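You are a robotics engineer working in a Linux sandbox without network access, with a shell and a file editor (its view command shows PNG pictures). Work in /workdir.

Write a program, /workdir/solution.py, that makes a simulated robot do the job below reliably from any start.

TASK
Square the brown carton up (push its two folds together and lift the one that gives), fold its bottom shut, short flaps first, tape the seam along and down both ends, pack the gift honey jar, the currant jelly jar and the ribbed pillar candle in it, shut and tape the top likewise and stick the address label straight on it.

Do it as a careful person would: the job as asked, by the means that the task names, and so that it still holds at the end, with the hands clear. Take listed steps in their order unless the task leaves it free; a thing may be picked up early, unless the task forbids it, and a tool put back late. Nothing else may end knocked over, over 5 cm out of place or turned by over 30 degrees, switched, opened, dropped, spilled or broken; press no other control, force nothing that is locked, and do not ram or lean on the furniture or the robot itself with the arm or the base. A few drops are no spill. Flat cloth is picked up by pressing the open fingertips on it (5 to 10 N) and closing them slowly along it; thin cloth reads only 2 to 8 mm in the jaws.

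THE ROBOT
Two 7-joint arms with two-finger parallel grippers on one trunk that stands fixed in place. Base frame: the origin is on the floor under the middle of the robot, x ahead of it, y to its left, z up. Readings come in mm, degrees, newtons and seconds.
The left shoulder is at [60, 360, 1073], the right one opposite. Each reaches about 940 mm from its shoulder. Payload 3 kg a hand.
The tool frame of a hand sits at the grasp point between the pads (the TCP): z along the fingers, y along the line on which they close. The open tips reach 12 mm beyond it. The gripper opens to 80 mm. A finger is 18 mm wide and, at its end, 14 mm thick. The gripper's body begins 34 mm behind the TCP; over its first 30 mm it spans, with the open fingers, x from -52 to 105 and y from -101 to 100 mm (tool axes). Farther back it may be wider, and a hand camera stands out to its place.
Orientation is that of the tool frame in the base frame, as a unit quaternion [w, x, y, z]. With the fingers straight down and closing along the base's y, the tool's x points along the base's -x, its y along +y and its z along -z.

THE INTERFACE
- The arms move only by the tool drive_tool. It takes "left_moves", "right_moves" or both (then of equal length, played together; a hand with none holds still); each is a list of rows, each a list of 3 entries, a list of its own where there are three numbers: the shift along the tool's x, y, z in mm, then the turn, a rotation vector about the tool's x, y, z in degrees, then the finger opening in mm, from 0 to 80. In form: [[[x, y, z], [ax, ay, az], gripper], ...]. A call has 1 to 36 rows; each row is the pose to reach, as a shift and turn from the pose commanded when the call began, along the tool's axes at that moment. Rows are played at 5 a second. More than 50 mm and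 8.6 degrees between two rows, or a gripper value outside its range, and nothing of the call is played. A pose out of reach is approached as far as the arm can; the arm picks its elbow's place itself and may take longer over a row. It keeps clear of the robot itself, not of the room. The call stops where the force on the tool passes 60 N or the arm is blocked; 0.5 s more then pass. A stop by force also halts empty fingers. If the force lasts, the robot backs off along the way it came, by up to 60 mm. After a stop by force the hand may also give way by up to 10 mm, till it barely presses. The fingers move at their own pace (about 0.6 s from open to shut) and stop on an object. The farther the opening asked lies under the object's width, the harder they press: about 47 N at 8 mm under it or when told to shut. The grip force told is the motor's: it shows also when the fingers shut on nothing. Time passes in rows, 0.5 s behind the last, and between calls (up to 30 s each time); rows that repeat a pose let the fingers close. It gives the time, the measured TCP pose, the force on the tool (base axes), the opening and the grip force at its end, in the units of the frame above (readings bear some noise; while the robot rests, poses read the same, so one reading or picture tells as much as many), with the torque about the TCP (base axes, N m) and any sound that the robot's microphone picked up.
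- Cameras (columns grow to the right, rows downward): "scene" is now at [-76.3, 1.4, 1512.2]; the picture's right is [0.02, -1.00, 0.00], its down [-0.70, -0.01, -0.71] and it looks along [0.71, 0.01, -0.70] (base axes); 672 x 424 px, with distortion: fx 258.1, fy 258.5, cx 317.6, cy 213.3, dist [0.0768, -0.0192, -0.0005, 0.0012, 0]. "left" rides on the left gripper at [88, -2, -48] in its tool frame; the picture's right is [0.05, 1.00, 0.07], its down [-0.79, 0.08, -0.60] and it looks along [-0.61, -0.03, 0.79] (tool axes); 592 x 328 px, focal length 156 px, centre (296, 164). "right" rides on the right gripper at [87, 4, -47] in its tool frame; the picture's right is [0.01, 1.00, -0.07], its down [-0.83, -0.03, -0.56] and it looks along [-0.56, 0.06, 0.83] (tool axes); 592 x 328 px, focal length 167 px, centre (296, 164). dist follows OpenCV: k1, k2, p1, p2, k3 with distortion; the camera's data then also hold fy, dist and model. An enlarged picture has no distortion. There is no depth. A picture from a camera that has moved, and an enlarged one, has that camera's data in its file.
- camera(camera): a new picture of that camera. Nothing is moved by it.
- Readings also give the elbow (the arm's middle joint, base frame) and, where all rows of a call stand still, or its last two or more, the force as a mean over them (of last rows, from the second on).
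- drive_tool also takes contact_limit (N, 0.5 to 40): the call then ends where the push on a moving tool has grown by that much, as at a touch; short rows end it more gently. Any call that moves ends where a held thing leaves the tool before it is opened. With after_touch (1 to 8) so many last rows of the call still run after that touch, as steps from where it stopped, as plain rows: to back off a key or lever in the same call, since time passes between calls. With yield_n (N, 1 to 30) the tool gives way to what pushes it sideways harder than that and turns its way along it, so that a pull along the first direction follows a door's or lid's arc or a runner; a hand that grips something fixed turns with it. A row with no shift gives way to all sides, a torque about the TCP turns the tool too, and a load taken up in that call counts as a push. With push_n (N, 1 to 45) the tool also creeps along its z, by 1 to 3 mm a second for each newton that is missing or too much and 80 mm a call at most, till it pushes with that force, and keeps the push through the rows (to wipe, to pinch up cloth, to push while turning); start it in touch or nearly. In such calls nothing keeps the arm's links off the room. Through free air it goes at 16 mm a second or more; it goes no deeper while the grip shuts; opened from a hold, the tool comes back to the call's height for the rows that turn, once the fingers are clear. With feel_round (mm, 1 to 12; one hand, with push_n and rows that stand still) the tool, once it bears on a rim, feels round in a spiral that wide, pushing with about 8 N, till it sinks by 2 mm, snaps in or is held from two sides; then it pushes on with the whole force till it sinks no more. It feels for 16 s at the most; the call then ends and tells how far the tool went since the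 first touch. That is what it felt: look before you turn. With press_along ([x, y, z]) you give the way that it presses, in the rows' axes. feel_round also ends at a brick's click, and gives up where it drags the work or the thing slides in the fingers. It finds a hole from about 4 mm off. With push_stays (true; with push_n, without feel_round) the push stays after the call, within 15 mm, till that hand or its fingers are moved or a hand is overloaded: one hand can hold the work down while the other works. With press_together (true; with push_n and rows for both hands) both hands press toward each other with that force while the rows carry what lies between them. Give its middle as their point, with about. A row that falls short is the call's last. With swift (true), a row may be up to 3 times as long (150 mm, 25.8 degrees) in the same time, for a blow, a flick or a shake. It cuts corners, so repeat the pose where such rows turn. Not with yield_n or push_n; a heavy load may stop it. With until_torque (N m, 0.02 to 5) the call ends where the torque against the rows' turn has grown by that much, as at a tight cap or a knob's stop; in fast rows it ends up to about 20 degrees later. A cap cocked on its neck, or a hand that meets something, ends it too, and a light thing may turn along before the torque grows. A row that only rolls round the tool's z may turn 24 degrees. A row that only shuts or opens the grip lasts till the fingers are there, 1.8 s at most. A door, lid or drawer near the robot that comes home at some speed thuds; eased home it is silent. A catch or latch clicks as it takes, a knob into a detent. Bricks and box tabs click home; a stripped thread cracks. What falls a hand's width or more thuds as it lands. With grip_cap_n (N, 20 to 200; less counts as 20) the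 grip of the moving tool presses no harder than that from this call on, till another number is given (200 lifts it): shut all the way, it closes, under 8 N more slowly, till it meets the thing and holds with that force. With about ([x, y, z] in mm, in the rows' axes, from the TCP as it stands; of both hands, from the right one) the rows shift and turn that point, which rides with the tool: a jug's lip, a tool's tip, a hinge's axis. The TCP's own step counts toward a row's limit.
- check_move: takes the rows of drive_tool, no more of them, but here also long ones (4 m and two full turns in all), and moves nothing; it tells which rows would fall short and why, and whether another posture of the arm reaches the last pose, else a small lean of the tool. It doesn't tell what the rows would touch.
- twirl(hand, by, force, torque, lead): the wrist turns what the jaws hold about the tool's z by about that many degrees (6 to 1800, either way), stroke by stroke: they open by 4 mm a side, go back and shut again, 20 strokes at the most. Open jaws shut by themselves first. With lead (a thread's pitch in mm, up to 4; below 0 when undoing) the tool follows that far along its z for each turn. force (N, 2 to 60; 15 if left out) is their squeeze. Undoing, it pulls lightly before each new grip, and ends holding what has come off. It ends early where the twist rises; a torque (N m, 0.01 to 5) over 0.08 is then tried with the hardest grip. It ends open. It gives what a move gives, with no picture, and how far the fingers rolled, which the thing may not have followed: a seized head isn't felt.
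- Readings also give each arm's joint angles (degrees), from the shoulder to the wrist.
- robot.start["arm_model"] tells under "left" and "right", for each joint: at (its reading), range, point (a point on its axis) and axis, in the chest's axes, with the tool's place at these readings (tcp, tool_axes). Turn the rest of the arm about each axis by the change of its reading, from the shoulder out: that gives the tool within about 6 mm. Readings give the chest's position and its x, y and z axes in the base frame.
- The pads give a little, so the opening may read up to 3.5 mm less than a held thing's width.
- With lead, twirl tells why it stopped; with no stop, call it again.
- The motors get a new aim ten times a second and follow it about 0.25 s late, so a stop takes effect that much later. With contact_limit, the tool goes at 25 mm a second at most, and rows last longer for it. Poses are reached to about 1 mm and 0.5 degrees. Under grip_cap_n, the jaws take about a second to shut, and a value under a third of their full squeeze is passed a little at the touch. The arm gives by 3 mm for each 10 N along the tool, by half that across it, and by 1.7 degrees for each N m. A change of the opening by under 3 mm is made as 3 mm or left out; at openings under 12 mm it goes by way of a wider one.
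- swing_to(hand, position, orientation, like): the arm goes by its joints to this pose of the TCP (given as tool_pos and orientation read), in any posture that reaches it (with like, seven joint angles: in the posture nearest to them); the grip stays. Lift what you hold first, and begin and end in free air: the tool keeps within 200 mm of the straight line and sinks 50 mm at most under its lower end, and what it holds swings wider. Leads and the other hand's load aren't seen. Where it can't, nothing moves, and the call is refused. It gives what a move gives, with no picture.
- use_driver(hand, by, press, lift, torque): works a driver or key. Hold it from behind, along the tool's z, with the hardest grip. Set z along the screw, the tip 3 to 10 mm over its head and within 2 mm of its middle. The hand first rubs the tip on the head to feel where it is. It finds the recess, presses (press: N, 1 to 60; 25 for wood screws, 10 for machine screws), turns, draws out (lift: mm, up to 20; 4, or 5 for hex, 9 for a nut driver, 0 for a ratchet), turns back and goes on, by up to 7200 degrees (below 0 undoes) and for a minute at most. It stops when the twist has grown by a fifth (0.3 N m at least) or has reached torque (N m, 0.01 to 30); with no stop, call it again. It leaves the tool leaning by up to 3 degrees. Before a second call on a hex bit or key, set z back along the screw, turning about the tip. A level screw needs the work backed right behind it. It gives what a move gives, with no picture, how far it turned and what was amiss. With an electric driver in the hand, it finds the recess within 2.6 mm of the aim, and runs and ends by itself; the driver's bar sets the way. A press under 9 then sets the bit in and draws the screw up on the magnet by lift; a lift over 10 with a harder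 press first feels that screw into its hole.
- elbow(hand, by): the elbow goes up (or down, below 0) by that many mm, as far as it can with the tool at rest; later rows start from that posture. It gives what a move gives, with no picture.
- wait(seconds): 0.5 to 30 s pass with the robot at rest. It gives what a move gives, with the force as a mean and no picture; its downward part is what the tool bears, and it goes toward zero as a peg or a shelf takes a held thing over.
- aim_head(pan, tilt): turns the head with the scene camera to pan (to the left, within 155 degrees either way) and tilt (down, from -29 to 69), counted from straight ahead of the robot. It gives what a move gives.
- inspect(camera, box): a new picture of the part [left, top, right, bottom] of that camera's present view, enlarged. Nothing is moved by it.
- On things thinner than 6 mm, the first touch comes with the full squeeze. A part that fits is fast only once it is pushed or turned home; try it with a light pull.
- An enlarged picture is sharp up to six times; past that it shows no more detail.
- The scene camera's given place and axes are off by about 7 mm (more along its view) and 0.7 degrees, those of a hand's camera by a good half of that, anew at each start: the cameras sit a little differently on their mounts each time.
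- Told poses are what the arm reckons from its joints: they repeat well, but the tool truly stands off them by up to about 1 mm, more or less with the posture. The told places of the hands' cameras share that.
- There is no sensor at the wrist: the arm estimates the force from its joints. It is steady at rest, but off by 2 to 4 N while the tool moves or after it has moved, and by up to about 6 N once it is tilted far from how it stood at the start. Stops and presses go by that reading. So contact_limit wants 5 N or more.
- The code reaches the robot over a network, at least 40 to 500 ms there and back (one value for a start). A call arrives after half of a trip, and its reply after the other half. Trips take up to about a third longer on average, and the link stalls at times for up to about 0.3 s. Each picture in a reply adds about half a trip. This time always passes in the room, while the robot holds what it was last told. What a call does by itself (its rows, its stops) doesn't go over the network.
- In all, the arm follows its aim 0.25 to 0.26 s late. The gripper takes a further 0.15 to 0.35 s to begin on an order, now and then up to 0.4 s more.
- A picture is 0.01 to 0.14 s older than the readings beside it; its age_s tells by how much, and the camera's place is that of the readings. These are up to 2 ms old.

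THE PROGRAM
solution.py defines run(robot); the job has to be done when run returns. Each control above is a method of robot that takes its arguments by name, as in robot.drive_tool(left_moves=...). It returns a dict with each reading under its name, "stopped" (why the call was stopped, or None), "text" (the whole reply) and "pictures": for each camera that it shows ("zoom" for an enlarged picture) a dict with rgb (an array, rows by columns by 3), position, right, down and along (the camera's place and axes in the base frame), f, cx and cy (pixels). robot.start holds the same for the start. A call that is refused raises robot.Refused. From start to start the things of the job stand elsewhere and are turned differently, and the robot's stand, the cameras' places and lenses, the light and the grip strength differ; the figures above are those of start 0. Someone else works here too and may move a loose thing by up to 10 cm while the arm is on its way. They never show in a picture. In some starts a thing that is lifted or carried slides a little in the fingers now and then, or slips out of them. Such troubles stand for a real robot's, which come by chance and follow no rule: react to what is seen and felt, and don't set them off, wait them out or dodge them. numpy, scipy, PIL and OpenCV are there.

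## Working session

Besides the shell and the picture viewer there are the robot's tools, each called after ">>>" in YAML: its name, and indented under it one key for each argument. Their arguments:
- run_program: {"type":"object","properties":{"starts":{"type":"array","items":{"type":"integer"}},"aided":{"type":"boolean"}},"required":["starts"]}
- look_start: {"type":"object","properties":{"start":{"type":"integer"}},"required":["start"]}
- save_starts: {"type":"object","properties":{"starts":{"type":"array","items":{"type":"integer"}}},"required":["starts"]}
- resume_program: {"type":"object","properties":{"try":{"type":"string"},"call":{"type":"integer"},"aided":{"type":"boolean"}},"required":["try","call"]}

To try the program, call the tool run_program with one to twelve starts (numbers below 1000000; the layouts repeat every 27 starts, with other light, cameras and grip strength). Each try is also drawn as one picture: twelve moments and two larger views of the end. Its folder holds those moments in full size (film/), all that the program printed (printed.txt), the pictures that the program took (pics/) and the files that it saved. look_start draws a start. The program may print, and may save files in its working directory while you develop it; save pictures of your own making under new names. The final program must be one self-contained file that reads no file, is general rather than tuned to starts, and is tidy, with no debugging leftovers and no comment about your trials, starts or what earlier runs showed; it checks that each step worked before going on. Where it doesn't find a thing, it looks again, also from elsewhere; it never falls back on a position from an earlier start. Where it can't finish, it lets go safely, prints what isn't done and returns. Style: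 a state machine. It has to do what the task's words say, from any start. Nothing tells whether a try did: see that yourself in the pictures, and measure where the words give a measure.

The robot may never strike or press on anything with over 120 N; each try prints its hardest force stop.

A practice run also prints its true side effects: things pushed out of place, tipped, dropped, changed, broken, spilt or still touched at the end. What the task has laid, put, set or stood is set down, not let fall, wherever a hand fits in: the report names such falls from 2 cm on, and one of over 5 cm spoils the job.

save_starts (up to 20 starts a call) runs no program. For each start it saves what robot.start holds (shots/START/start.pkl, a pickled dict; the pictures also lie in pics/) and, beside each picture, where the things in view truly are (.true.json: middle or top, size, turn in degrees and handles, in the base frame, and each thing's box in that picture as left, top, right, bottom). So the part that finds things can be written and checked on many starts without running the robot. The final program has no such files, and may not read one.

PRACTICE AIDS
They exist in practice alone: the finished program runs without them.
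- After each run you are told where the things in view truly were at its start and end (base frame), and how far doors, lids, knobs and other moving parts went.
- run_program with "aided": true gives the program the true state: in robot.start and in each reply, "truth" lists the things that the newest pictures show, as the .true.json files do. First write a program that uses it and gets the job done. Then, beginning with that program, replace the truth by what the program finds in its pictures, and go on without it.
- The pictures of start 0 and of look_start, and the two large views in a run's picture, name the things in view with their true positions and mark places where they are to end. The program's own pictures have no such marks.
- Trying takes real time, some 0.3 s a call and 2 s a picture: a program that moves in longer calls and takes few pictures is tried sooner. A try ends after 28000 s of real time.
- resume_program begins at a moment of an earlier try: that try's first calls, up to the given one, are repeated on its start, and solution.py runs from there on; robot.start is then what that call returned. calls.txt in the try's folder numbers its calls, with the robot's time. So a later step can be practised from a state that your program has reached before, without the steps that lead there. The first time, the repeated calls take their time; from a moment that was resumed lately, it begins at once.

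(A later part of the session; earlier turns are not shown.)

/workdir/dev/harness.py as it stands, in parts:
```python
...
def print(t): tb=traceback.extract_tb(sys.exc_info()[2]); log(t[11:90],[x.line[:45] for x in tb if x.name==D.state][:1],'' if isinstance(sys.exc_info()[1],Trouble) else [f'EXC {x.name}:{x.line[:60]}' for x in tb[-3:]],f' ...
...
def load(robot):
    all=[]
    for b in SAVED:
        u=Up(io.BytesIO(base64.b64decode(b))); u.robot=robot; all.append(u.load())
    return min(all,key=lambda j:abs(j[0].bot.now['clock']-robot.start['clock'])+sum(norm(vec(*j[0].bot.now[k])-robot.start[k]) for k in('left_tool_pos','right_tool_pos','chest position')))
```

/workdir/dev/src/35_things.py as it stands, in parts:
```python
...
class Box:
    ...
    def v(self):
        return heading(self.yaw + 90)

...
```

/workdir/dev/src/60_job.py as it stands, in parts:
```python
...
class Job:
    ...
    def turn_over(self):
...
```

```bash
cd /workdir/dev; cat tr.sh; cat lf.sh; ./lf.sh 104; ./tr.sh 104/126 225 300
```

```text
#!/bin/bash
# tr.sh RUN[/START] from to [l|r]
d=$(ls -d /workdir/runs/$(printf %03d ${1%/*})_*$([[ $1 == */* ]] && echo start${1#*/}) | head -1)
awk -F'|' -v a=$2 -v b=$3 -v h=$4 '{split($1,w," "); if(w[1]>=a&&w[1]<=b&&w[3]!="insp"&&w[3]!="swin"){sub(/ [0-9]+s driv/,"",$1); print $1 (h=="r"?"":$2) (h=="l"?"":$3) $4}}' $d/trace.txt | sed 's/[a-z_]*>\([a-z_]*\) /\1 /' | tr -s ' '
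#!/bin/bash
# lf.sh RUN : troubles only
for d in $(ls -d /workdir/runs/$(printf %03d $1)_* | sort -V); do echo "## ${d##*start}: $(grep -E '^==|^=(return_gun|fetch_carton|find_fold|stand_good|hold_shut)|^[a-z_]+:|FAIL|BAD|STOP|EXC|label on|thud|backing' $d/log.txt | grep -vE '^   lyin.*FAIL' | cut -c1-${2:-130} | tr '\n' ' ' | tr -s ' ')"; done
## 108:  label on lid 6,-1,0 turn -0.1 == end @569 t=1438 
## 109:  [72] carry:15 l 700,41,815 F2,-1,-0 g31 STOP row 3 (left hand): the held thing left the tool; the commanded pose is now clear_way: stopped in row 3 (left hand): the held thing left the tool; the comm ['self.move_aside(min(self.in_way, key=lambda g'] label on lid 1,0,0 turn -0.2 == end @644 t=1299 
## 113:  label on lid 5,-1,0 turn -0.2 == end @618 t=1414 
## 114:  [417] carry:15 r 640,96,818 F-0,-0,-2 g41 STOP row 3 (right hand): the held thing left the tool; the commanded pose is no pack: stopped in row 3 (right hand): the held thing left the tool; the commande ['self.carry(good, place, scripts)'] @417 good pil [674.0, -156.0, 824.0]1 FAIL good pil [674.0, -157.0, 823.0]1 FAIL label on lid -4,-1,0 turn 0.2 == end @675 t=1365 
## 115:  [121] square:7 l 609,-96,774 F-1,-1,1 g40 r 675,-380,931 F1,1,-1 g80 STOP row 34 (right hand): the force on the tool passed its square: stopped in row 34 (right hand): the force on the tool passed its limit ['bot.both(script["open"], step=4, hold=1)'] @121 =find_fold@128 fold_short: a hand met something in its way ['bot.gently(script["crease second"])'] @238 label on lid 4,0,0 turn 0.1 == end @651 t=1420 
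## 117:  label on lid -4,-1,0 turn -0.2 == end @560 t=1283 
## 121:  label on lid -1,-1,0 turn -0.2 == end @612 t=1284 
## 125:  label on lid 3,-1,0 turn -0.2 == end @629 t=1253 
## 126: turn_over: the short flap does not give way to the finger ['self.poke_in(script["reach"][-1][1])'] @260 turn_over: the short flap does not give way to the finger ['self.poke_in(script["reach"][-1][1])'] @298 turn_over: the short flap does not give way to the finger ['self.poke_in(script["reach"][-1][1])'] @336 == end @343 t=674 
## 127:  label on lid -2,-1,0 turn -0.0 == end @585 t=1285 
## 137:  [72] carry:16 l 700,-32,916 F-0,1,-2 g32 heard: thud STOP row 7 (left hand): the held thing left the tool; the commanded pose is clear_way: stopped in row 7 (left hand): the held thing left the tool; the comm ['self.move_aside(min(self.in_way, key=lambda g'] draw_good: there is no room to stand the honey jar up ['require(goal, f"there is no room to stand the'] @80 draw_good: there is no room to stand the honey jar up ['require(goal, f"there is no room to stand the'] @85 draw_good: there is no room to stand the honey jar up ['require(goal, f"there is no room to stand the'] @90 == end @93 t=134 
## 139:  label on lid -1,-1,0 turn -0.1 == end @613 t=1325 
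228 check_tape>swing peek l 400,450,1300 F-1,0,0 T-0.1,0.2,-0.1 g49.5/0 r* 400,-450,1299 F1,2,2 T-0.1,-0.1,0.3 g80/0 
230 check_tape peek l 400,450,1300 F-2,0,0 T-0.1,0.1,-0.1 g49.5/0 r* 787,-192,951 F0,1,3 T-0.1,-0.1,0.1 g80/0 
232 park l 400,450,1300 F-1,-1,1 T0.1,0.1,-0.1 g49.5/0 r* 625,-231,1069 F0,1,3 T-0.1,-0.1,-0.1 g80/0 
235 turn_over>swing l 610,173,1069 F2,-1,1 T0.1,0.5,-0.1 g49.5/0 r* 400,-450,1300 F0,2,3 T-0.1,-0.1,0.2 g32.0/0 
237 turn_over approach l* 686,-71,941 F1,0,0 T-0.1,0.2,-0.1 g49.5/0 r* 590,-5,781 F-1,2,0 T0.3,-0.2,0 g32.0/0 
238 turn_over brace l* 686,-71,933 F-1,0,4 T0.1,0.1,0 g49.5/0 r 590,-5,781 F-1,2,0 T0.2,-0.2,0 g32.0/0 
239 turn_over>bear reach l* 686,-71,933 F-4,2,12 T0.2,0.2,0 g49.5/0 r 589,-5,781 F-1,2,0 T0.3,-0.2,0 g32.0/0 
240 turn_over>bear reach l* 686,-70,933 F-7,4,23 T0.2,0.3,-0.1 g49.5/0 r 589,-5,781 F-1,2,0 T0.2,-0.2,0 g32.0/0 
241 turn_over>bear reach l* 687,-70,932 F-10,7,28 T0.3,0.4,-0.1 g49.5/0 r 589,-4,781 F-1,2,0 T0.2,-0.2,0 g32.0/0 
242 poke_in reach l 689,-70,933 F0,-1,4 T-0.1,0,-0.1 g49.9/0 r* 600,-10,781 F0,1,0 T-0.1,-0.2,-0.1 g32.0/0 TOUCH
243 poke_in reach l 689,-70,933 F0,0,4 T-0.1,0,-0.1 g49.9/0 r* 590,-4,781 F2,0,0 T0.1,-0.1,-0.1 g32.0/0 
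244 turn_over>bear reach l* 689,-70,933 F-1,0,10 T0,0,-0.1 g49.5/0 r 590,-4,781 F2,0,0 T0.1,-0.1,-0.1 g32.0/0 
245 turn_over>bear reach l* 689,-70,933 F-1,0,12 T0,0,-0.1 g49.5/0 r 590,-4,781 F2,0,0 T0.1,-0.1,0 g32.0/0 
246 poke_in reach l* 686,-76,933 F-1,4,13 T0,0.4,-0.3 g49.5/0 r 590,-4,781 F2,0,0 T0.1,-0.1,-0.1 g32.0/0 
247 turn_over>bear reach l* 686,-76,933 F-2,4,21 T0.1,0.4,-0.3 g49.5/0 r 590,-4,782 F2,0,0 T0.1,-0.1,-0.1 g32.0/0 
248 turn_over>bear reach l* 686,-76,933 F-3,5,27 T0.1,0.5,-0.3 g49.5/0 r 589,-4,782 F2,0,-1 T0.1,-0.1,-0.1 g32.0/0 
249 poke_in reach l 688,-75,933 F2,0,5 T-0.1,0.1,-0.3 g49.5/0 r* 598,-16,781 F-1,3,0 T-0.1,-0.2,-0.4 g32.0/0 TOUCH
250 poke_in reach l 688,-75,933 F2,1,4 T-0.1,0.1,-0.3 g49.5/0 r* 591,-5,782 F2,1,1 T0.1,-0.1,0 g32.0/0 
251 turn_over>bear reach l* 688,-75,933 F0,2,9 T0,0.2,-0.3 g49.5/0 r 591,-5,782 F2,1,1 T0.1,-0.1,0 g32.0/0 
252 turn_over>bear reach l* 688,-75,933 F-1,3,12 T0,0.2,-0.3 g49.5/0 r 590,-5,782 F3,1,1 T0.1,-0.1,0 g32.0/0 
253 poke_in reach l* 685,-81,933 F-2,4,13 T0.2,0.3,-0.2 g49.5/0 r 590,-5,782 F2,1,1 T0.1,-0.1,0 g32.0/0 
254 turn_over>bear reach l* 684,-81,933 F-6,6,23 T0.2,0.4,-0.1 g49.5/0 r 590,-5,782 F2,1,1 T0.1,-0.1,0 g32.0/0 
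255 turn_over>bear reach l* 684,-81,933 F-8,7,26 T0.2,0.4,-0.2 g49.5/1 r 590,-5,782 F2,1,1 T0.1,-0.1,0 g32.0/0 
256 poke_in reach l 686,-80,933 F-2,2,5 T-0.1,0,-0.1 g49.5/0 r* 595,-24,781 F-1,4,0 T-0.1,-0.3,-0.1 g32.0/0 TOUCH
257 poke_in reach l 686,-80,933 F0,1,4 T-0.1,0.1,-0.1 g49.5/0 r* 590,-5,781 F1,1,0 T0,-0.2,0.1 g32.0/0 
258 turn_over>bear reach l* 686,-80,933 F-2,2,9 T0,0.1,-0.1 g49.5/0 r 590,-5,782 F0,1,0 T0,-0.2,0.1 g32.0/0 
259 turn_over>bear reach l* 686,-80,933 F-2,2,12 T0,0.2,-0.1 g49.5/0 r 590,-5,782 F0,1,0 T-0.1,-0.2,0.1 g32.0/0 
260 poke_in reach l* 683,-87,933 F-2,4,13 T0.2,0.3,-0.2 g49.5/0 r 590,-5,782 F0,1,0 T-0.1,-0.2,0.1 g32.0/0 
261 525s wait goes_well l 683,-87,933 F-2,4,13 T0.2,0.3,-0.2 g49.5/0 r 590,-5,782 F0,1,0 T-0.1,-0.2,0.1 g32.0/0 
262 back_off>rise l* 682,-88,1023 F1,0,0 T-0.1,0.1,-0.2 g49.5/0 r 590,-5,782 F0,1,0 T-0.1,-0.2,0.1 g32.0/0 
263 back_off>rise l 682,-88,1023 F1,0,1 T-0.1,0.1,-0.2 g49.5/0 r* 591,-6,912 F0,2,1 T0.1,-0.2,-0.2 g32.0/0 
264 back_off>park l* 530,118,1063 F0,0,2 T0.1,0.3,0.1 g49.5/0 r 591,-5,912 F-1,3,1 T0.1,0,-0.3 g32.0/0 
266 back_off>park l 400,450,1300 F-2,0,0 T0.1,0.1,-0.1 g49.5/0 r* 542,-231,1069 F0,2,0 T0.1,-0.2,0.1 g32.0/0 
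273 turn_over approach l* 691,-73,941 F0,0,0 T-0.1,0.3,-0.1 g49.5/0 r* 591,-6,781 F0,3,1 T0,-0.1,-0.1 g32.0/0 
274 turn_over brace l* 691,-73,933 F-1,-1,4 T0.2,0.4,0 g49.9/0 r 590,-6,781 F0,3,1 T0,-0.1,-0.1 g32.0/0 
275 turn_over>bear reach l* 691,-72,933 F-4,1,15 T0.3,0.5,-0.1 g49.9/1 r 590,-6,781 F0,3,1 T0,-0.1,-0.1 g32.0/0 
276 turn_over>bear reach l* 691,-72,933 F-6,2,23 T0.3,0.6,0 g49.9/0 r 590,-6,781 F0,3,1 T0,-0.1,-0.1 g32.0/0 
277 turn_over>bear reach l* 692,-72,933 F-7,3,26 T0.3,0.7,-0.1 g49.9/0 r 590,-6,781 F0,3,1 T0,-0.1,-0.1 g32.0/0 
278 turn_over>bear reach l* 692,-72,933 F-7,4,29 T0.4,0.7,0 g49.9/0 r 590,-6,781 F0,3,1 T0,-0.1,-0.1 g32.0/0 
279 poke_in reach l 693,-71,933 F0,0,4 T-0.1,0.4,0 g49.5/0 r* 602,-11,781 F-2,3,3 T0.1,-0.2,-0.2 g32.0/0 TOUCH
280 poke_in reach l 693,-71,933 F0,0,4 T-0.1,0.4,0 g49.5/0 r* 593,-7,781 F2,-1,1 T0.1,0,0 g32.0/0 
281 turn_over>bear reach l* 693,-71,933 F-2,1,10 T0,0.5,0 g49.9/0 r 592,-7,781 F2,-1,0 T0.1,0,0 g32.0/0 
282 turn_over>bear reach l* 693,-71,933 F-3,1,12 T0,0.5,0 g49.9/0 r 592,-7,781 F2,-1,1 T0.1,0,0 g32.0/0 
283 poke_in reach l* 690,-77,933 F-1,3,11 T0.2,0.5,0 g49.9/0 r 592,-7,781 F2,-1,0 T0.1,0,0 g32.0/0 
284 turn_over>bear reach l* 690,-78,933 F-5,5,21 T0.2,0.7,0 g49.9/0 r 592,-7,782 F2,-1,1 T0.1,0,-0.1 g32.0/0 
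285 turn_over>bear reach l* 690,-78,933 F-7,5,26 T0.3,0.7,0 g49.9/0 r 592,-7,782 F2,-1,1 T0.1,0,0 g32.0/0 
286 turn_over>bear reach l* 690,-78,933 F-8,6,29 T0.3,0.8,0 g49.9/1 r 592,-7,782 F2,-1,0 T0.1,0,0 g32.0/0 
287 poke_in reach l 691,-77,934 F0,0,4 T0,0.3,0 g49.5/0 r* 599,-18,781 F0,5,1 T0,-0.1,-0.2 g32.0/0 TOUCH
288 poke_in reach l 691,-77,934 F-1,0,4 T0,0.3,0 g49.5/0 r* 593,-8,782 F2,1,0 T0,-0.2,0 g32.0/0 
289 turn_over>bear reach l* 692,-77,934 F-2,3,10 T0.1,0.4,-0.1 g49.9/1 r 593,-7,782 F2,1,0 T0,-0.2,0 g32.0/0 
290 poke_in reach l* 688,-83,934 F-2,6,12 T0.2,0.6,-0.1 g49.9/1 r 593,-7,782 F2,1,0 T0,-0.2,0 g32.0/0 
291 turn_over>bear reach l* 688,-84,933 F-4,6,22 T0.2,0.7,-0.1 g49.9/1 r 592,-7,782 F2,1,0 T0,-0.2,0 g32.0/0 
292 turn_over>bear reach l* 688,-84,933 F-5,6,25 T0.3,0.7,-0.1 g49.9/1 r 592,-7,782 F2,1,0 T0,-0.2,0 g32.0/0 
293 turn_over>bear reach l* 688,-84,933 F-6,7,29 T0.3,0.8,-0.1 g49.9/1 r 592,-7,782 F2,1,0 T0,-0.2,0 g32.0/0 
294 poke_in reach l 689,-83,934 F-2,2,5 T0,0.4,-0.1 g49.5/0 r* 596,-26,781 F-2,5,1 T-0.2,-0.3,-0.3 g32.0/0 TOUCH
295 poke_in reach l 690,-83,933 F0,3,5 T0.1,0.3,-0.1 g49.9/0 r* 593,-6,781 F-1,2,0 T0.1,-0.4,0.2 g32.0/0 
296 turn_over>bear reach l* 690,-83,933 F0,3,9 T0.1,0.4,-0.1 g49.5/0 r 593,-7,782 F-1,3,1 T0.1,-0.2,0 g32.0/0 
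297 turn_over>bear reach l* 690,-83,933 F0,1,12 T0.1,0.4,-0.1 g49.5/0 r 593,-7,782 F-1,3,1 T0.1,-0.2,0 g32.0/0 
298 poke_in reach l* 687,-88,933 F-2,5,12 T0.1,0.3,0 g49.5/0 r 593,-7,782 F-1,2,1 T0.1,-0.2,0 g32.0/0 
299 592s wait goes_well l 687,-89,933 F-3,5,12 T0.1,0.3,0 g49.5/0 r 593,-7,782 F-1,3,1 T0.1,-0.2,0 g32.0/0 
300 back_off>rise l* 686,-91,1024 F0,-1,1 T0.1,0.1,-0.3 g49.5/0 r 593,-7,782 F-1,3,1 T0.1,-0.2,0 g32.0/0 
```

```bash
cd /workdir/dev; sed -n '/def poke_in/,/def find_side_up/p' src/60_job.py; sed -n '/def turn_over/,/^    def /p' src/60_job.py | head -3; sed -n '/^def flip_script/,/^def /p' src/50_scripts.py; sed -n '/def bear/,/^    def /p' src/30_bot.py; sed -n '/def touch/,/^    def /p' src/30_bot.py
```

```text
    def poke_in(self, goal):
        """A long flap that leans inward blocks the short one; the bracing hand then draws the carton over its foot."""
        bot, start, aside = self.bot, self.bot.aim["right"], -self.box.v * 8
        for tried in range(TRIES):
            bot.bear("left", 30)
            if not bot.go("right", start.by(aside * tried), goal.by(aside * tried), step=5, hold=2, contact_limit=18):
                return
            bot.go("right", start, step=8)
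            bot.bear("left", 14)
            bot.shift("left", aside, step=3)
        raise Trouble("the short flap does not give way to the finger")

    def find_side_up(self):
    def turn_over(self):
        bot, box, spot = self.bot, self.box, self.layout.spot
        goals = [Box(spot + vec(0, aside, ON_BOTTOM), yaw) for aside, yaw in ((-20, -20), (-40, -14))]
def flip_script(box, goal, dips, kind):
    """The right hand pinches the near end of a long flap that the carton stands on, and rolls the carton over.

    Its inner finger has to push the short flap beside it inward, so the left hand holds the carton down.
    """
    def facing(share):
        u, dip = heading(box.yaw + (goal.yaw - box.yaw) * share), np.interp(share, [0, 1], dips)
        return axes(u * cos(dip) - Z * sin(dip), x=Z) @ turn(Z, -180 * share)

    along, across, table = 8 - HALF_LENGTH, HALF_WIDTH - CARD / 2, box.c[2] - ON_FLAPS
    grasp = Pose(box.at(along, across, 42 - ON_FLAPS), facing(0), 0)
    end = Pose(goal.at(along, -across, ON_FLAPS - 42), facing(1), 0)
    corners = np.array([box.at(a * HALF_LENGTH, b * HALF_WIDTH, up) - grasp.p
                        for a in (-1, 1) for b in (-1, 1) for up in (-ON_FLAPS, LID)]) @ grasp.R

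    def rolled(share):
        around = corners @ facing(share).T
        p = box.c + (goal.c - box.c) * share - around.mean(0)
        p[2] = table + max(25 - around[:, 2].min(), np.interp(share, [0, 0.3], [65, 150]))
        return Pose(p, facing(share), 0)

    brace, ready = brace_pose(box, kind).by(box.v * 12), grasp.by(box.v * 2).jaws(32)
    beside = brace.up(130).by(box.v * 200 - box.u * 60)
    return {"approach": [(beside, ready.by(Z * 100 - box.u * 50 - box.v * 130)), (None, ready.by(-box.u * 32)),
                         *lefts([brace.up(40), brace.up(6)])],
            "brace": lefts([brace.up(-3)]),
            "reach": rights([ready]),
            "clear": lefts([brace.up(40), beside]),
            "roll": rights([rolled(share) for share in np.linspace(0, 1, 13)]),
            "set down": rights([end.up(25), end]),
            "leave": rights([end.by(-goal.u * 36).jaws(24), end.by(Z * 150 - goal.u * 40).jaws(24)])}


def carry_script(hand, start, goal, spin, lift):
    def bear(self, hand, push):
        """Presses down on what the hand already touches, till it does so with this force."""
        for _ in range(7):
            missing = push - self.force(hand)[2]
            if abs(missing) < 4:
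                return
            self.shift(hand, -Z * np.clip(0.35 * missing, -4, 6), step=3, hold=2)
        raise Trouble(f"the {hand} hand finds nothing firm to press on")

    def aloft(self, hand, pose):
    def touch(self, hand, by, limit=5):
        """Feels its way along a shift till it touches something. Tells whether it did."""
        return self.shift(hand, by, step=3, contact_limit=limit)

    def bear(self, hand, push):
```

```bash
cd /workdir/runs/104_start126; ls; ls film pics | head -100; sed -n '/turn_over/,$p' log.txt | cut -c1-220 | head -40
```

```text
calls.txt
film
film.png
joints.txt
log.txt
pics
printed.txt
see_0026_lying_carton_.pkl
see_0028_label_.pkl
see_0031_gun_.pkl
see_0033_good_hon.pkl
see_0034_good_jel.pkl
see_0035_good_pil.pkl
see_0040_lying_carton_.pkl
see_0054_lying_carton_.pkl
see_0066_lying_carton_.pkl
see_0067_upright_carton_.pkl
see_0086_upright_carton_.pkl
see_0125_upright_carton_.pkl
see_0146_upright_carton_.pkl
see_0147_is_shut_.pkl
see_0149_gun_.pkl
see_0223_gun_.pkl
see_0224_upright_carton_.pkl
see_0225_is_shut_.pkl
see_0226_seam_is_taped_.pkl
see_0227_end_is_taped_.pkl
see_0231_end_is_taped_.pkl
see_0268_upright_carton_.pkl
see_0269_seam_is_taped_.pkl
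see_0270_upright_carton_.pkl
see_0306_upright_carton_.pkl
see_0307_seam_is_taped_.pkl
see_0308_upright_carton_.pkl
solution.py
st_0000_prepare.pkl
st_0016_feel_table.pkl
st_0024_survey.pkl
st_0035_square.pkl
st_0054_stand_up.pkl
st_0065_find_tube.pkl
st_0067_spread.pkl
st_0086_fold_short.pkl
st_0125_fold_long.pkl
st_0147_find_gun.pkl
st_0149_fetch_gun.pkl
st_0159_tape.pkl
st_0221_find_gun.pkl
st_0223_check_tape.pkl
st_0233_turn_over.pkl
st_0267_find_side_up.pkl
st_0270_turn_over.pkl
st_0305_find_side_up.pkl
st_0308_turn_over.pkl
st_0343_end.pkl
trace.txt
film:
00_0s.png
01_27s.png
02_64s.png
03_96s.png
04_122s.png
05_154s.png
06_219s.png
07_275s.png
08_348s.png
09_445s.png
10_616s.png
11_675s.png

pics:
000_left.json
000_left.png
000_right.json
000_right.png
000_scene.json
000_scene.png
005_zoom.json
005_zoom.png
006_zoom.json
006_zoom.png
008_zoom.json
008_zoom.png
009_zoom.json
009_zoom.png
012_zoom.json
012_zoom.png
013_zoom.json
013_zoom.png
014_zoom.json
014_zoom.png
015_zoom.json
015_zoom.png
020_zoom.json
020_zoom.png
031_zoom.json
031_zoom.png
032_zoom.json
032_zoom.png
034_zoom.json
034_zoom.png
035_zoom.json
035_zoom.png
036_zoom.json
036_zoom.png
037_zoom.json
037_zoom.png
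038_zoom.json
038_zoom.png
039_zoom.json
039_zoom.png
040_zoom.json
040_zoom.png
041_zoom.json
041_zoom.png
042_zoom.json
042_zoom.png
049_zoom.json
049_zoom.png
068_zoom.json
068_zoom.png
085_zoom.json
085_zoom.png
086_zoom.json
086_zoom.png
110_zoom.json
110_zoom.png
157_zoom.json
157_zoom.png
181_zoom.json
181_zoom.png
182_zoom.json
182_zoom.png
183_zoom.json
183_zoom.png
184_zoom.json
184_zoom.png
188_zoom.json
188_zoom.png
263_zoom.json
263_zoom.png
264_zoom.json
264_zoom.png
265_zoom.json
265_zoom.png
266_zoom.json
266_zoom.png
267_zoom.json
267_zoom.png
268_zoom.json
268_zoom.png
273_zoom.json
273_zoom.png
312_zoom.json
312_zoom.png
313_zoom.json
=turn_over@233
turn_over: the short flap does not give way to the finger ['self.poke_in(script["reach"][-1][1])']  @260
=find_side_up@267
   upri 678,-139,-26,92 [nan,nan,nan,nan] tilt 90 e -5,1,-0,-4 [9,-6,0,1] fit 0.37
   upri 678,-139,-26,88 [nan,nan,nan,nan] tilt 90 e -0,-1,0,-0 [90,90,92,92] fit 0.47
=turn_over@270
turn_over: the short flap does not give way to the finger ['self.poke_in(script["reach"][-1][1])']  @298
=find_side_up@305
   upri 679,-142,-26,92 [nan,nan,nan,nan] tilt 90 e -5,2,-0,-4 [9,-5,0,1] fit 0.36
   upri 679,-142,-26,88 [nan,nan,nan,nan] tilt 90 e 4,-1,-0,0 [90,90,94,95] fit 0.46
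=turn_over@308
turn_over: the short flap does not give way to the finger ['self.poke_in(script["reach"][-1][1])']  @336
== end @343 t=674
    end  ('642,-217,868', -26.0, 90) ('678,-144,910', -26.0)
```

```bash
cd /workdir/runs/104_start126; cat log.txt | cut -c1-220 | sed -n '1,45p'; cd /workdir/dev; sed -n '/def turn_over/,/def poke_in/p' src/60_job.py; sed -n '/def brace_pose/,/^def /p' src/50_scripts.py; cat aid.py
```

```text
=prepare@0
   cal scene 11 12 -0.1,-0.2,-0.2,1.8,-3.3,5.8
   cal left 2 2 -0.0,-0.0,0.0,-0.7,2.1,5.2
   cal right 2 2 -0.0,-0.2,-0.0,-4.6,2.7,3.7
=feel_table@16
=survey@24
=square@35
   lyin 659,-61,-64,88 e 1,-1,0,0,-9 fit 0.50
=stand_up@54
=find_tube@65
   lyin 676,-95,-26,88 fit 0.28 FAIL
   upri 661,-134,-26,88 [nan,nan,nan,nan] tilt 90 e 12,-8,0,-10 [-1,-0,-0,-0] fit 0.59
=spread@67
   upri 653,-143,-15,88 [nan,nan,nan,nan] tilt 90 e 15,-7,0,-11 [-2,-0,-0,-73] fit 0.58
=fold_short@86
   upri 673,-140,-27,88 [nan,nan,nan,nan] tilt 90 e -1,0,-0,-0 [59,52,-2,-69] fit 0.50
=fold_long@125
   upri 672,-138,-27,88 [90,nan,90,90] tilt 90 e 0,-1,1,0 [0,90,-1,2] fit 0.50
=find_gun@147
=fetch_gun@149
=tape@159
 [211] cut:3 r 476,-41,1040 F-3,3,-6 g22 heard: snap
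=find_gun@221
=check_tape@223
   upri 675,-137,-26,88 [nan,nan,nan,nan] tilt 90 e 0,-1,0,0 [90,90,93,92] fit 0.47
=turn_over@233
turn_over: the short flap does not give way to the finger ['self.poke_in(script["reach"][-1][1])']  @260
=find_side_up@267
   upri 678,-139,-26,92 [nan,nan,nan,nan] tilt 90 e -5,1,-0,-4 [9,-6,0,1] fit 0.37
   upri 678,-139,-26,88 [nan,nan,nan,nan] tilt 90 e -0,-1,0,-0 [90,90,92,92] fit 0.47
=turn_over@270
turn_over: the short flap does not give way to the finger ['self.poke_in(script["reach"][-1][1])']  @298
=find_side_up@305
   upri 679,-142,-26,92 [nan,nan,nan,nan] tilt 90 e -5,2,-0,-4 [9,-5,0,1] fit 0.36
   upri 679,-142,-26,88 [nan,nan,nan,nan] tilt 90 e 4,-1,-0,0 [90,90,94,95] fit 0.46
=turn_over@308
turn_over: the short flap does not give way to the finger ['self.poke_in(script["reach"][-1][1])']  @336
== end @343 t=674
    end  ('642,-217,868', -26.0, 90) ('678,-144,910', -26.0)
    def turn_over(self):
        bot, box, spot = self.bot, self.box, self.layout.spot
        goals = [Box(spot + vec(0, aside, ON_BOTTOM), yaw) for aside, yaw in ((-20, -20), (-40, -14))]
        scripts = [flip_script(box, goal, (16, 0), kind) for goal in goals for kind in (0, 1, -1)]
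        script = bot.begin(scripts)
        bot.both(script["approach"], step=30)
        bot.both(script["brace"], step=4, hold=2)
        self.poke_in(script["reach"][-1][1])
        bot.jaws("right", 0, grip_cap_n=25)
        require(bot.gap("right") > 2, "the flap is not in the jaws")
        bot.both(script["clear"], step=25, hold=1)
        self.holding("right", script["roll"])
        bot.both(script["roll"], step=20, hold=1)
        bot.both(script["set down"], step=8, hold=2)
        self.held = None
        bot.jaws("right", 24)
        bot.both(script["leave"], step=12, hold=1)
        bot.park()
        self.box = goals[scripts.index(script) // 3]
        return "find_side_up"

    def poke_in(self, goal):
def true_upright(guess,flaps,bottom):
    T=D.truth; th=corner_truth()
    if 'brown carton inside' in T: c=T['brown carton inside']; p=vec(*c['top'])
    else: c=T['brown carton']; p=min((vec(*c['centre'])+k*81.5*heading(c['yaw']+90) for k in(1,-1)),key=lambda q:norm(q-guess.c))
    p=p+heading(c['yaw'])*163*cos(th)/2; p[2]=guess.c[2]
    names=[f'brown carton {w} {"bottom" if bottom else "top"} flap' for w in(('left','right','back','front') if bottom else('left','right','front','back'))]
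    return Box(p,guess.yaw+wrap(c['yaw']-guess.yaw,180),th if bottom else 180-th),vec(*[T[n]['now'] if n in T else np.nan for n in names]),T['brown carton']['tilt']
def cmp(name,s,a,r):
    T=D.truth
    if name=='lying_carton':
        c=T['brown carton inside']; t=Box(Box(vec(*c['top']),c['yaw']).at(0,42,-83),c['yaw'],corner_truth())
        return f'{fmt(t.c[:2])},{t.yaw:.0f},{t.corner:.0f}'+(f' e {fmt(r.c-t.c)},{r.yaw-t.yaw:.0f},{r.corner-t.corner:.0f}' if r else ''),None
    if name=='upright_carton':
        a=(a[0],a[1][0]); t,f,tilt=true_upright(a[0],a[1],a[0].c[2]>s.table+100); bad=not r or norm(r[0].c-t.c)>7 or abs(r[0].yaw-t.yaw)>3 or np.nanmax(np.r_[0,abs(r[1]-f)])>12
        return f'{fmt(t.c[:2])},{t.yaw:.0f},{t.corner:.0f} [{fmt(f)}]'+(f' tilt {tilt}' if 3<abs(tilt)<177 else '')+(f' e {fmt((r[0].c-t.c)[:2])},{r[0].yaw-t.yaw:.0f},{r[0].corner-t.corner:.0f} [{fmt(np.where(np.isnan(f),r[1],r[1]-f))}]' if r else ''),bad and not 10<abs(tilt)<170 and (t,np.where(np.isnan(f),a[1],f))
    if name[:4]=='good':
        a=(0,*a)
        t=next(t for k,t in T.items() if a[1].name in k); p=vec(*t['centre'][:2],a[2][2])
        return f'{a[1].name[:3]} '+(f'e {fmt((r-p)[:2])}' if r is not None else str(t['centre'])+str(t['tilt'])),None
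    t=T['address label' if name=='label' else 'red tape gun']
    return f'e {fmt((r.c-t["centre"])[:2])},{wrap(r.yaw-t["yaw"],90):.0f}',None
_fit=fit_slabs
def fit_slabs(*a):
    r=_fit(*a); D.fit=r[1]; return r
_look=Eyes.look
def look(s,*a,**k):
    v=_look(s,*a,**k); D.views.append(v); return v
Eyes.look=look; D.views=[]; D.fit=0
def packv(v): return dict(v.picture,rgb=cv2.imencode('.png',v.picture['rgb'])[1],axes=v.axes,eye=v.eye)
def plain(x): return ('V',packv(x)) if isinstance(x,View) else ('B',x.c,x.yaw,x.corner) if isinstance(x,Box) else ('G',x.name) if isinstance(x,Good) else x
def watch(name):
    f=getattr(Eyes,name)
    def g(s,*a,**k):
        D.views=[]; r=err=sub=None; D.fit=0
        try: r=f(s,*a,**k)
        except Trouble as e: err=e
        try: txt,sub=cmp(name,s,a,r)
        except Exception as e: b=r[0] if isinstance(r,tuple) else r; txt=f'? {fmt(b.c[:2])},{b.yaw:.0f},{b.corner:.0f}' if isinstance(b,Box) else '?'; txt+=f' [{fmt(r[1])}]' if isinstance(r,tuple) else ''
        small=' e ' in ' '+txt and name!='upright_carton' and max(abs(float(x)) for x in txt.split('e ')[-1].split(',')[:4])<(9 if name=='good_near' else 5) and not (name[0:2]=='ly' and r.corner>9)
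        if not small and not (name=='gun' and r): log(f'   {name[:4]} {txt}'+(f' fit {D.fit:.2f}' if D.fit else '')+(' FAIL' if err else '')+(f' BAD@{D.n}' if sub else ''))
        pickle.dump(dict(name=name,args=[plain(x) for x in a],views=[packv(v) for v in D.views],table=s.table,balls=s.arm_balls(),truth=D.truth),open(f'see_{D.n:04d}_{name}_{a[0].name[:3] if name[:4]=="good" else ""}.pkl','wb'))
        if err: raise err
        return r
    setattr(Eyes,name,g)
for _n in('lying_carton','upright_carton','label','gun','good','good_near'): watch(_n)
_cal=Eyes.calibrate
def calibrate(s,cam,si):
    r=_cal(s,cam,si); log('   cal',cam,r,len(si),fmt(s.mounts[cam],1)); return r
Eyes.calibrate=calibrate
def watch2(name):
    f=getattr(Eyes,name)
    def g(s,*a,**k):
        D.views=[]; r=f(s,*a,**k)
        if D.state=='check_label' and r: log(f'   label on lid {fmt(turn(Z,-a[0].yaw)@(r.c-a[0].c))} turn {wrap(r.yaw-a[0].yaw,180):.1f}')
        if name!='label_near' or D.state[-5:]=='label': pickle.dump(dict(name=name,args=[plain(x) for x in a],views=[packv(v) for v in D.views],table=s.table,balls=s.arm_balls(),truth=D.truth),open(f'see_{D.n:04d}_{name}_.pkl','wb'))
        return r
    setattr(Eyes,name,g)
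for _n in('is_shut','seam_is_taped','end_is_taped','label_near'): watch2(_n)
_fg=Eyes.dropped_good
def dropped_good(s,good,*a):
    r=None
    try: r=_fg(s,good,*a); return r
    finally: log('   dropped',r and (fmt(r[0]),'up' if r[1][2] else round(azimuth(r[1]))),[(fmt(x['centre']),x['tilt']) for k,x in D.truth.items() if good.name in k])
Eyes.dropped_good=dropped_good
```

View /workdir/runs/104_start126/film.png

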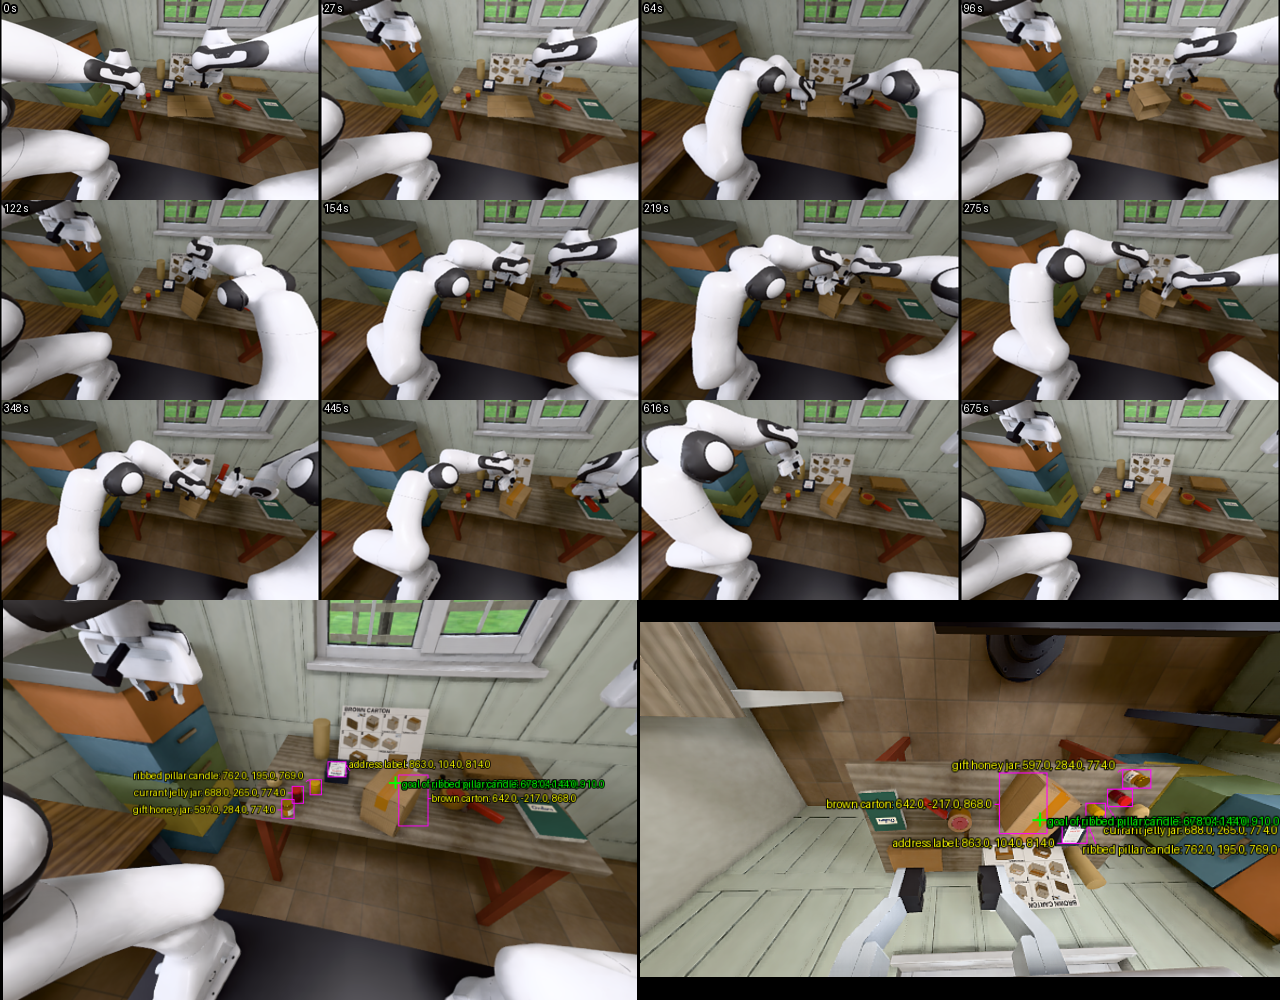

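```bash
cd /workdir/dev; cat harness.py; cat rp.py; cat st.py; cat > /tmp/a.py <<'E'
import pickle,glob
for f in sorted(glob.glob('/workdir/runs/104_start126/see_*upright*')):
    d=pickle.load(open(f,'rb')); T=d['truth']
    print(f[-30:],{k[13:]:round(v['now'],1) for k,v in T.items() if 'now' in v})
E
python /tmp/a.py; for d in ../runs/{090,094,104}_*; do echo -n "${d##*/}:$(grep -c 'poke_in.*r\*' $d/trace.txt) "; done
```

```text
# ================= development harness =================
import pickle, base64, traceback, sys, os
np.set_printoptions(suppress=True, precision=0, linewidth=200)
_log=open('log.txt','w'); _tr=open('trace.txt','w'); _jt=open('joints.txt','w'); import re
def log(*a):
    _log.write(' '.join(str(x) for x in a)+'\n'); _log.flush()
def print(t): tb=traceback.extract_tb(sys.exc_info()[2]); log(t[11:90],[x.line[:45] for x in tb if x.name==D.state][:1],'' if isinstance(sys.exc_info()[1],Trouble) else [f'EXC {x.name}:{x.line[:60]}' for x in tb[-3:]],f'@{D.n}')
class D: n=0; verbose=False; truth={}; state=''
def fmt(v,k=0): return ','.join(f'{x:.{k}f}' for x in v)
_call=Bot.call
def call(s,name,**k):
    o=_call(s,name,**k); D.n+=1
    st=[x for x in traceback.extract_stack() if x.name not in('_play','move','go','both','shift','call','step','run','<module>','look','g')]
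    _tr.write(f"{D.n} {o.get('clock',0):.0f}s {name[:4]} "+'>'.join(x.name for x in st if x.filename==st[-1].filename)[-32:]+' '+''.join(re.findall(r'\["([a-z ]+)"\]',' '.join(x.line or '' for x in st[-3:]))[-1:])+' |'+' |'.join(f" {h[0]}{'*' if h+'_moves' in k or k.get('hand')==h else ''} {fmt(o[h+'_tool_pos'])} F{fmt(o[h+'_force'])} T{fmt(o[h+'_torque'],1)} g{o[h+'_finger_gap']:.1f}/{o[h+'_grasp_force']:.0f}" for h in HANDS if h+'_force' in o).replace('-0,','0,').replace('-0 ','0 ').replace('-0.0','0').replace('0.0','0')+' | '+' '.join(l[:200] for l in o.get('text','').split('\n') if name=='drive_tool' and not l.startswith(('left_','right_','left j','right j','clock','chest','head p')) and 'as much' not in l)+(' TOUCH' if 'as much' in (o.get('stopped') or '') else ' STOP' if o.get('stopped') else '')+'\n'); _tr.flush()
    if name in('drive_tool','swing_to','elbow'): _jt.write(f"{D.n} {fmt(o['left_joint angles'])} | {fmt(o['right_joint angles'])} | {fmt(o['right_tool_pos'])}\n"); _jt.flush()
    if 'truth' in o:
        t=o['truth']; t=t.get('things',t) if isinstance(t,dict) else t
        if name in('camera','inspect','aim_head'): D.truth={x['name']:x for x in t}
    extra=[l[:90] for l in o.get('text','').split('\n') if l.startswith(('heard','the ')) and (D.verbose or l!='heard: rip')]
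    if o.get('stopped') and (D.verbose or 'as much as' not in o['stopped']): extra.append('TOUCH' if 'as much as' in o['stopped'] else 'STOP '+o['stopped'][10:85])
    if name=='drive_tool' and (D.verbose or extra):
        f=sys._getframe(1)
        if not extra and 'bear' in [x.name for x in traceback.extract_stack(limit=8)]: return o
        while f.f_code.co_name in('_play','move','go','both','shift','jaws','touch','call'): f=f.f_back
        if extra or f.f_code.co_name not in('swing','park'): log(f' [{D.n}] {f.f_code.co_name}:{f.f_lineno-getattr(f.f_code,"co_firstlineno")}',*[f"{h[0]} {fmt(o[h+'_tool_pos'])} F{fmt(o[h+'_force'])} g{o[h+'_finger_gap']:.0f}" for h in HANDS if h+'_moves' in k or D.verbose==2],*extra)
    elif extra: log(f' [{D.n}]',name,*extra)
    return o
Bot.call=call
_plan=Bot.plan
def plan(s,*a,**k):
    p=_plan(s,*a,**k)
    if (-1e9<p.margin<4 and D.state!='draw_good') or D.verbose: log(f'   plan {p.choice}/{len(a[0])} margin {p.margin:.0f}')
    return p
Bot.plan=plan
def carton(tag=''):
    T=D.truth; out=[]
    for k,t in T.items():
        if 'now' in t and (abs(t['now'])>1.5 and 'back wall' not in k and 'right wall' not in k): out.append(k[13:].replace(' bottom flap','B').replace(' top flap','T').replace(' wall','W')+f"={t['now']:.0f}")
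    c=T.get('brown carton'); i=T.get('brown carton inside')
    log('   ',tag,' '.join(sorted(out)),(fmt(c['centre']),c['yaw'],c['tilt']) if c else '', (fmt(i['top']),i['yaw']) if i else '')
def peek(bot,pt=None,half=250,cam='scene'):
    o=bot.call('camera',camera=cam)
    if pt is not None:
        P=o['pictures'][cam]; q=np.array([P['right'],P['down'],P['along']])@(pt-P['position']); H,W=P['rgb'].shape[:2]
        u=P['cx']+P['f']*q[0]/q[2]; v=P['cy']+P['f']*q[1]/q[2]; w=P['f']*half/q[2]; h=w*H/W; T=D.truth
        bot.call('inspect',camera=cam,box=[int(x) for x in(max(0,u-w),max(0,v-h),min(W,u+w),min(H,v+h))]); D.truth={**D.truth,**T}
def corner_truth():
    T=D.truth; return T['brown carton left wall']['now'] if 'brown carton left wall' in T else T['brown carton right wall']['now'] if 'brown carton right wall' in T else 88
def run(robot):
    if SAVED:
        job,D.n,state=load(robot); state=START or state
    else: job=Job(robot); state='prepare'
    try:
        while state not in('end',STOP_AT):
            save(job,state); D.verbose=VERBOSE.get(state,0); D.state=state
            log(f'={state}@{D.n}')
            state=job.step(state) if hasattr(job,'step') else getattr(job,state)()
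        save(job,state); log(f'== {state} @{D.n} t={job.bot.now["clock"]:.0f}')
    except Exception:
        e=sys.exc_info(); log('EXC',repr(e[1]),[f'{x.name}:{x.lineno}' for x in traceback.extract_tb(e[2])][1:],[l for l in job.bot.now.get('text','').split('\n') if not l.startswith(('left_','right_','clock','chest','head'))]); log(job.bot.joints('left'),job.bot.joints('right'))
    peek(job.bot,getattr(job,'box',Box(vec(670,-170,850),0)).c,330); carton('end')
import io
class Pk(pickle.Pickler):
    def persistent_id(s,o):
        if o is s.robot: return 'robot'
        if isinstance(o,np.ndarray) and o.dtype==np.uint8 and o.ndim==3: return o.shape
        if isinstance(o,Good): return {CANDLE:'CANDLE',HONEY:'HONEY',JELLY:'JELLY'}[o]
        if isinstance(o,type) and globals().get(o.__name__) is o and o.__module__==Job.__module__: return o.__name__
class Up(pickle.Unpickler):
    def persistent_load(s,k): return s.robot if k=='robot' else np.zeros(k,np.uint8) if isinstance(k,tuple) else globals()[k]
def save(job,state):
    now=job.bot.now; job.bot.now={k:v for k,v in now.items() if k not in('pictures','truth','text')}
    with open(f'st_{D.n:04d}_{state}.pkl','wb') as f:
        p=Pk(f); p.robot=job.bot.robot; p.dump((job,D.n,state))
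    job.bot.now=now
def load(robot):
    all=[]
    for b in SAVED:
        u=Up(io.BytesIO(base64.b64decode(b))); u.robot=robot; all.append(u.load())
    return min(all,key=lambda j:abs(j[0].bot.now['clock']-robot.start['clock'])+sum(norm(vec(*j[0].bot.now[k])-robot.start[k]) for k in('left_tool_pos','right_tool_pos','chest position')))
"""replay of recorded finder calls"""
from sv import *
def mkview(P):
    v=View(dict(P,rgb=cv2.imdecode(P['rgb'],1)),np.zeros(6)); v.axes=P['axes']; v.eye=P['eye']; return v
def unplain(x):
    if isinstance(x,tuple) and len(x) and isinstance(x[0],str): return mkview(x[1]) if x[0]=='V' else Box(*x[1:]) if x[0]=='B' else next(g for g in GOODS if g.name==x[1])
    return x
class Rec:
    def __init__(s,f):
        s.f=f; d=pickle.load(open(f,'rb')); s.name=d['name']; s.args=[unplain(x) for x in d['args']]; s.views=[mkview(v) for v in d['views']]; s.T=d['truth']; s.balls=d['balls']
        s.e=e=Eyes.__new__(Eyes); e.table=d['table']; e.arm_balls=lambda:s.balls; s.view=next((x for x in s.args if isinstance(x,View)),None) or s.views[0]; s.tag=f.split('runs/')[1].replace('_start','/').replace('see_','')[:-4]
    def __call__(s,*a):
        it=iter(s.views+s.views[-1:]*50); s.e.look=lambda *a,**k:next(it)
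        try: return getattr(s.e,s.name)(*(a or s.args))
        except Trouble: return None
def recs(pat): return [Rec(f) for f in sorted(glob.glob('/workdir/runs/'+pat+'*.pkl'))]
import glob,io,pickle,sys,types,os
import off as m
class Up(pickle.Unpickler):
    def persistent_load(s,k): return None if k=='robot' else m.np.zeros(k,'uint8') if isinstance(k,tuple) else getattr(m,k)
def states(pat): return [(f.split('runs/')[1][:-4].replace('_start','/'),Up(open(f,'rb')).load()[0]) for f in sorted(glob.glob('/workdir/runs/'+pat+'.pkl'))]
6/see_0067_upright_carton_.pkl {}
6/see_0086_upright_carton_.pkl {}
6/see_0125_upright_carton_.pkl {}
6/see_0146_upright_carton_.pkl {'left bottom flap': 90.0, 'left wall': 88.2, 'front bottom flap': 90.3, 'back bottom flap': 90.3, 'back wall': 91.8, 'left top flap': -0.0, 'front top flap': 1.4, 'back top flap': 5.8}
6/see_0224_upright_carton_.pkl {}
6/see_0268_upright_carton_.pkl {}
6/see_0270_upright_carton_.pkl {}
6/see_0306_upright_carton_.pkl {}
6/see_0308_upright_carton_.pkl {}
090_start54:1 090_start55:1 090_start56:1 090_start58:0 090_start59:1 090_start60:1 090_start61:1 090_start63:1 090_start66:1 090_start67:1 090_start71:1 090_start73:1 094_start83:1 094_start84:0 094_start85:1 094_start89:1 094_start91:1 094_start92:1 094_start93:1 094_start95:1 094_start96:1 094_start97:1 094_start98:1 094_start99:1 104_start108:1 104_start109:1 104_start113:1 104_start114:1 104_start115:1 104_start117:1 104_start121:1 104_start125:1 104_start126:18 104_start127:1 104_start137:0 104_start139:1 
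```

```bash
cd /workdir/dev; cat > /tmp/a.py <<'E'
import pickle,glob,re
for r in sorted(glob.glob('/workdir/runs/090_*')+glob.glob('/workdir/runs/094_*')+glob.glob('/workdir/runs/104_*')):
    t=sorted(glob.glob(r+'/st_*turn_over.pkl'))
    if not t: continue
    n=int(t[0].split('st_')[1][:4]); last=None
    for f in sorted(glob.glob(r+'/see_*')):
        k=int(f.split('see_')[1][:4])
        if n-15<k<=n:
            T=pickle.load(open(f,'rb'))['truth']; x={k[13:18]:round(v['now'],1) for k,v in T.items() if 'now' in v and 'top' in k}
            if x: last={**(last or {}),**x}
    tr=[l for l in open(r+'/trace.txt') if 'poke_in' in l and 'r*' in l][0]
    print(r[-12:],last,tr.split('|')[2][:50])
E
python /tmp/a.py
```

```text
/090_start54 {'right': -0.1, 'back ': 0.1}  r* 623,-30,788 F-7,0,1 T-0.2,0,0.2 g31.9/0 
/090_start55 {'right': -0.1, 'back ': 1.1, 'front': 0.9}  r* 611,-21,787 F-9,4,2 T-0.1,-0.2,-0.3 g31.7/0 
/090_start56 {'right': -0.1, 'back ': 0.2, 'front': 1.3}  r* 608,-22,793 F-13,1,3 T-0.1,-0.1,0 g32.4/2 
/090_start59 {'right': -0.1, 'back ': 0.2, 'front': 0.4}  r* 627,-26,792 F-9,6,3 T-0.4,0,-0.4 g32.2/0 
/090_start60 {'right': -0.1, 'back ': 0.5, 'front': 0.9}  r* 621,-55,791 F-10,0,4 T0.1,0.2,0.4 g32.5/0 
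/090_start61 {'right': -0.1, 'back ': 0.5, 'front': 0.5}  r* 612,-23,791 F-9,-1,3 T-0.4,0.2,0.4 g32.2/0 
/090_start63 {'right': -0.0, 'back ': 0.6, 'front': 0.9}  r* 639,-19,774 F-7,4,3 T-0.1,-0.1,0 g32.5/0 
/090_start66 {'right': -0.0, 'back ': 0.9, 'front': 0.2}  r* 611,-40,791 F-8,5,2 T-0.2,-0.3,-0.6 g31.8/0 
/090_start67 {'right': -0.1, 'back ': 1.1, 'front': 0.8}  r* 608,-59,782 F-10,4,3 T-0.1,-0.2,0.1 g32.2/1 
/090_start71 {'right': -0.1, 'back ': 0.8, 'front': 0.7}  r* 629,-21,782 F-9,2,1 T-0.1,-0.4,0.2 g32.0/0 
/090_start73 {'right': -0.1, 'back ': 0.7, 'front': 1.2}  r* 629,-23,775 F-8,4,6 T0.1,0.1,-0.2 g31.8/0 
/094_start83 {'right': -0.1, 'back ': 0.2, 'front': 0.4}  r* 612,-28,793 F-11,6,2 T-0.2,-0.2,-0.5 g32.3/0 
/094_start85 {'right': -0.0, 'back ': 0.1, 'front': 0.4}  r* 625,-14,783 F-3,6,4 T-0.3,-0.1,-0.2 g32.4/0 
/094_start89 {'right': -1.2, 'back ': 1.4, 'front': 1.1}  r* 617,-22,792 F-9,2,2 T-0.2,0,-0.1 g32.3/0 
/094_start91 {'right': -0.1, 'back ': 0.1, 'front': 1.4}  r* 621,-31,783 F-10,6,3 T-0.5,-0.1,-0.3 g32.1/0 
/094_start92 {'right': -0.0, 'back ': 2.2, 'front': 1.0}  r* 625,-9,776 F-8,6,3 T-0.1,0.3,-0.4 g32.1/1 
/094_start93 {'right': -0.0, 'back ': 1.2, 'front': 0.6}  r* 611,-43,792 F-13,4,3 T-0.1,0.2,-0.4 g32.4/1 
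/094_start95 {'right': -0.0, 'back ': 1.4, 'front': 0.7}  r* 621,-59,774 F-5,2,2 T-0.1,0.1,0 g31.6/1 
/094_start96 {'right': -0.0, 'back ': 1.5, 'front': -0.0}  r* 610,-18,779 F-8,-1,1 T-0.1,-0.2,0.3 g32.2/0 
/094_start97 {'right': -0.1, 'back ': 0.1, 'front': 1.2}  r* 620,-25,793 F-10,4,2 T-0.2,-0.2,-0.4 g31.7/0 
/094_start98 {'right': -0.1, 'back ': 0.6, 'front': 1.5}  r* 634,-24,781 F-8,1,3 T0,0.3,0.3 g32.5/1 
/094_start99 {'right': -0.0, 'back ': 0.8, 'front': 0.9}  r* 619,-20,782 F-9,2,5 T-0.2,0.5,0.1 g32.2/1 
104_start108 {'right': -0.1, 'back ': -0.0, 'front': 0.4}  r* 632,-24,786 F-10,4,4 T-0.2,-0.1,-0.3 g32.2/0 
104_start109 {'right': -0.1, 'back ': 1.5, 'front': 1.6}  r* 610,-18,786 F-7,4,-1 T0.1,-0.1,-0.1 g31.7/0 
104_start113 {'right': -0.1, 'back ': 1.3, 'front': 0.6}  r* 620,-22,792 F-8,3,0 T-0.2,-0.6,-0.2 g31.7/0 
104_start114 {'right': -0.1, 'back ': -0.0, 'front': 1.1}  r* 625,-54,790 F-10,3,5 T0.4,-0.2,0 g32.5/0 
104_start115 {'right': -0.5, 'back ': 1.6, 'front': 1.8}  r* 611,-12,793 F-9,2,1 T-0.1,-0.4,0 g31.8/0 
104_start117 {'right': -0.0, 'back ': 1.0, 'front': 0.4}  r* 628,-25,774 F-9,0,2 T-0.3,-0.2,0.1 g32.0/0 
104_start121 {'right': -0.1, 'back ': 0.1, 'front': 0.2}  r* 613,-65,780 F-6,6,-1 T-0.2,-0.3,-0.4 g32.1/0 
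104_start125 {'right': -0.1, 'back ': 1.0, 'front': 1.3}  r* 636,-29,781 F-4,2,2 T0,0.3,0 g31.8/1 
104_start126 {'right': -1.4, 'back ': 7.7, 'front': -0.0}  r* 600,-10,781 F0,1,0 T-0.1,-0.2,-0.1 g32.0/0 
104_start127 {'right': -0.1, 'back ': 0.0, 'front': 0.5}  r* 626,-28,775 F-8,-1,7 T0.2,0.3,0.1 g32.2/0 
104_start139 {'right': -0.0, 'back ': 0.6, 'front': 0.3}  r* 617,-13,783 F-9,2,1 T-0.4,-0.3,0 g31.9/1 
```

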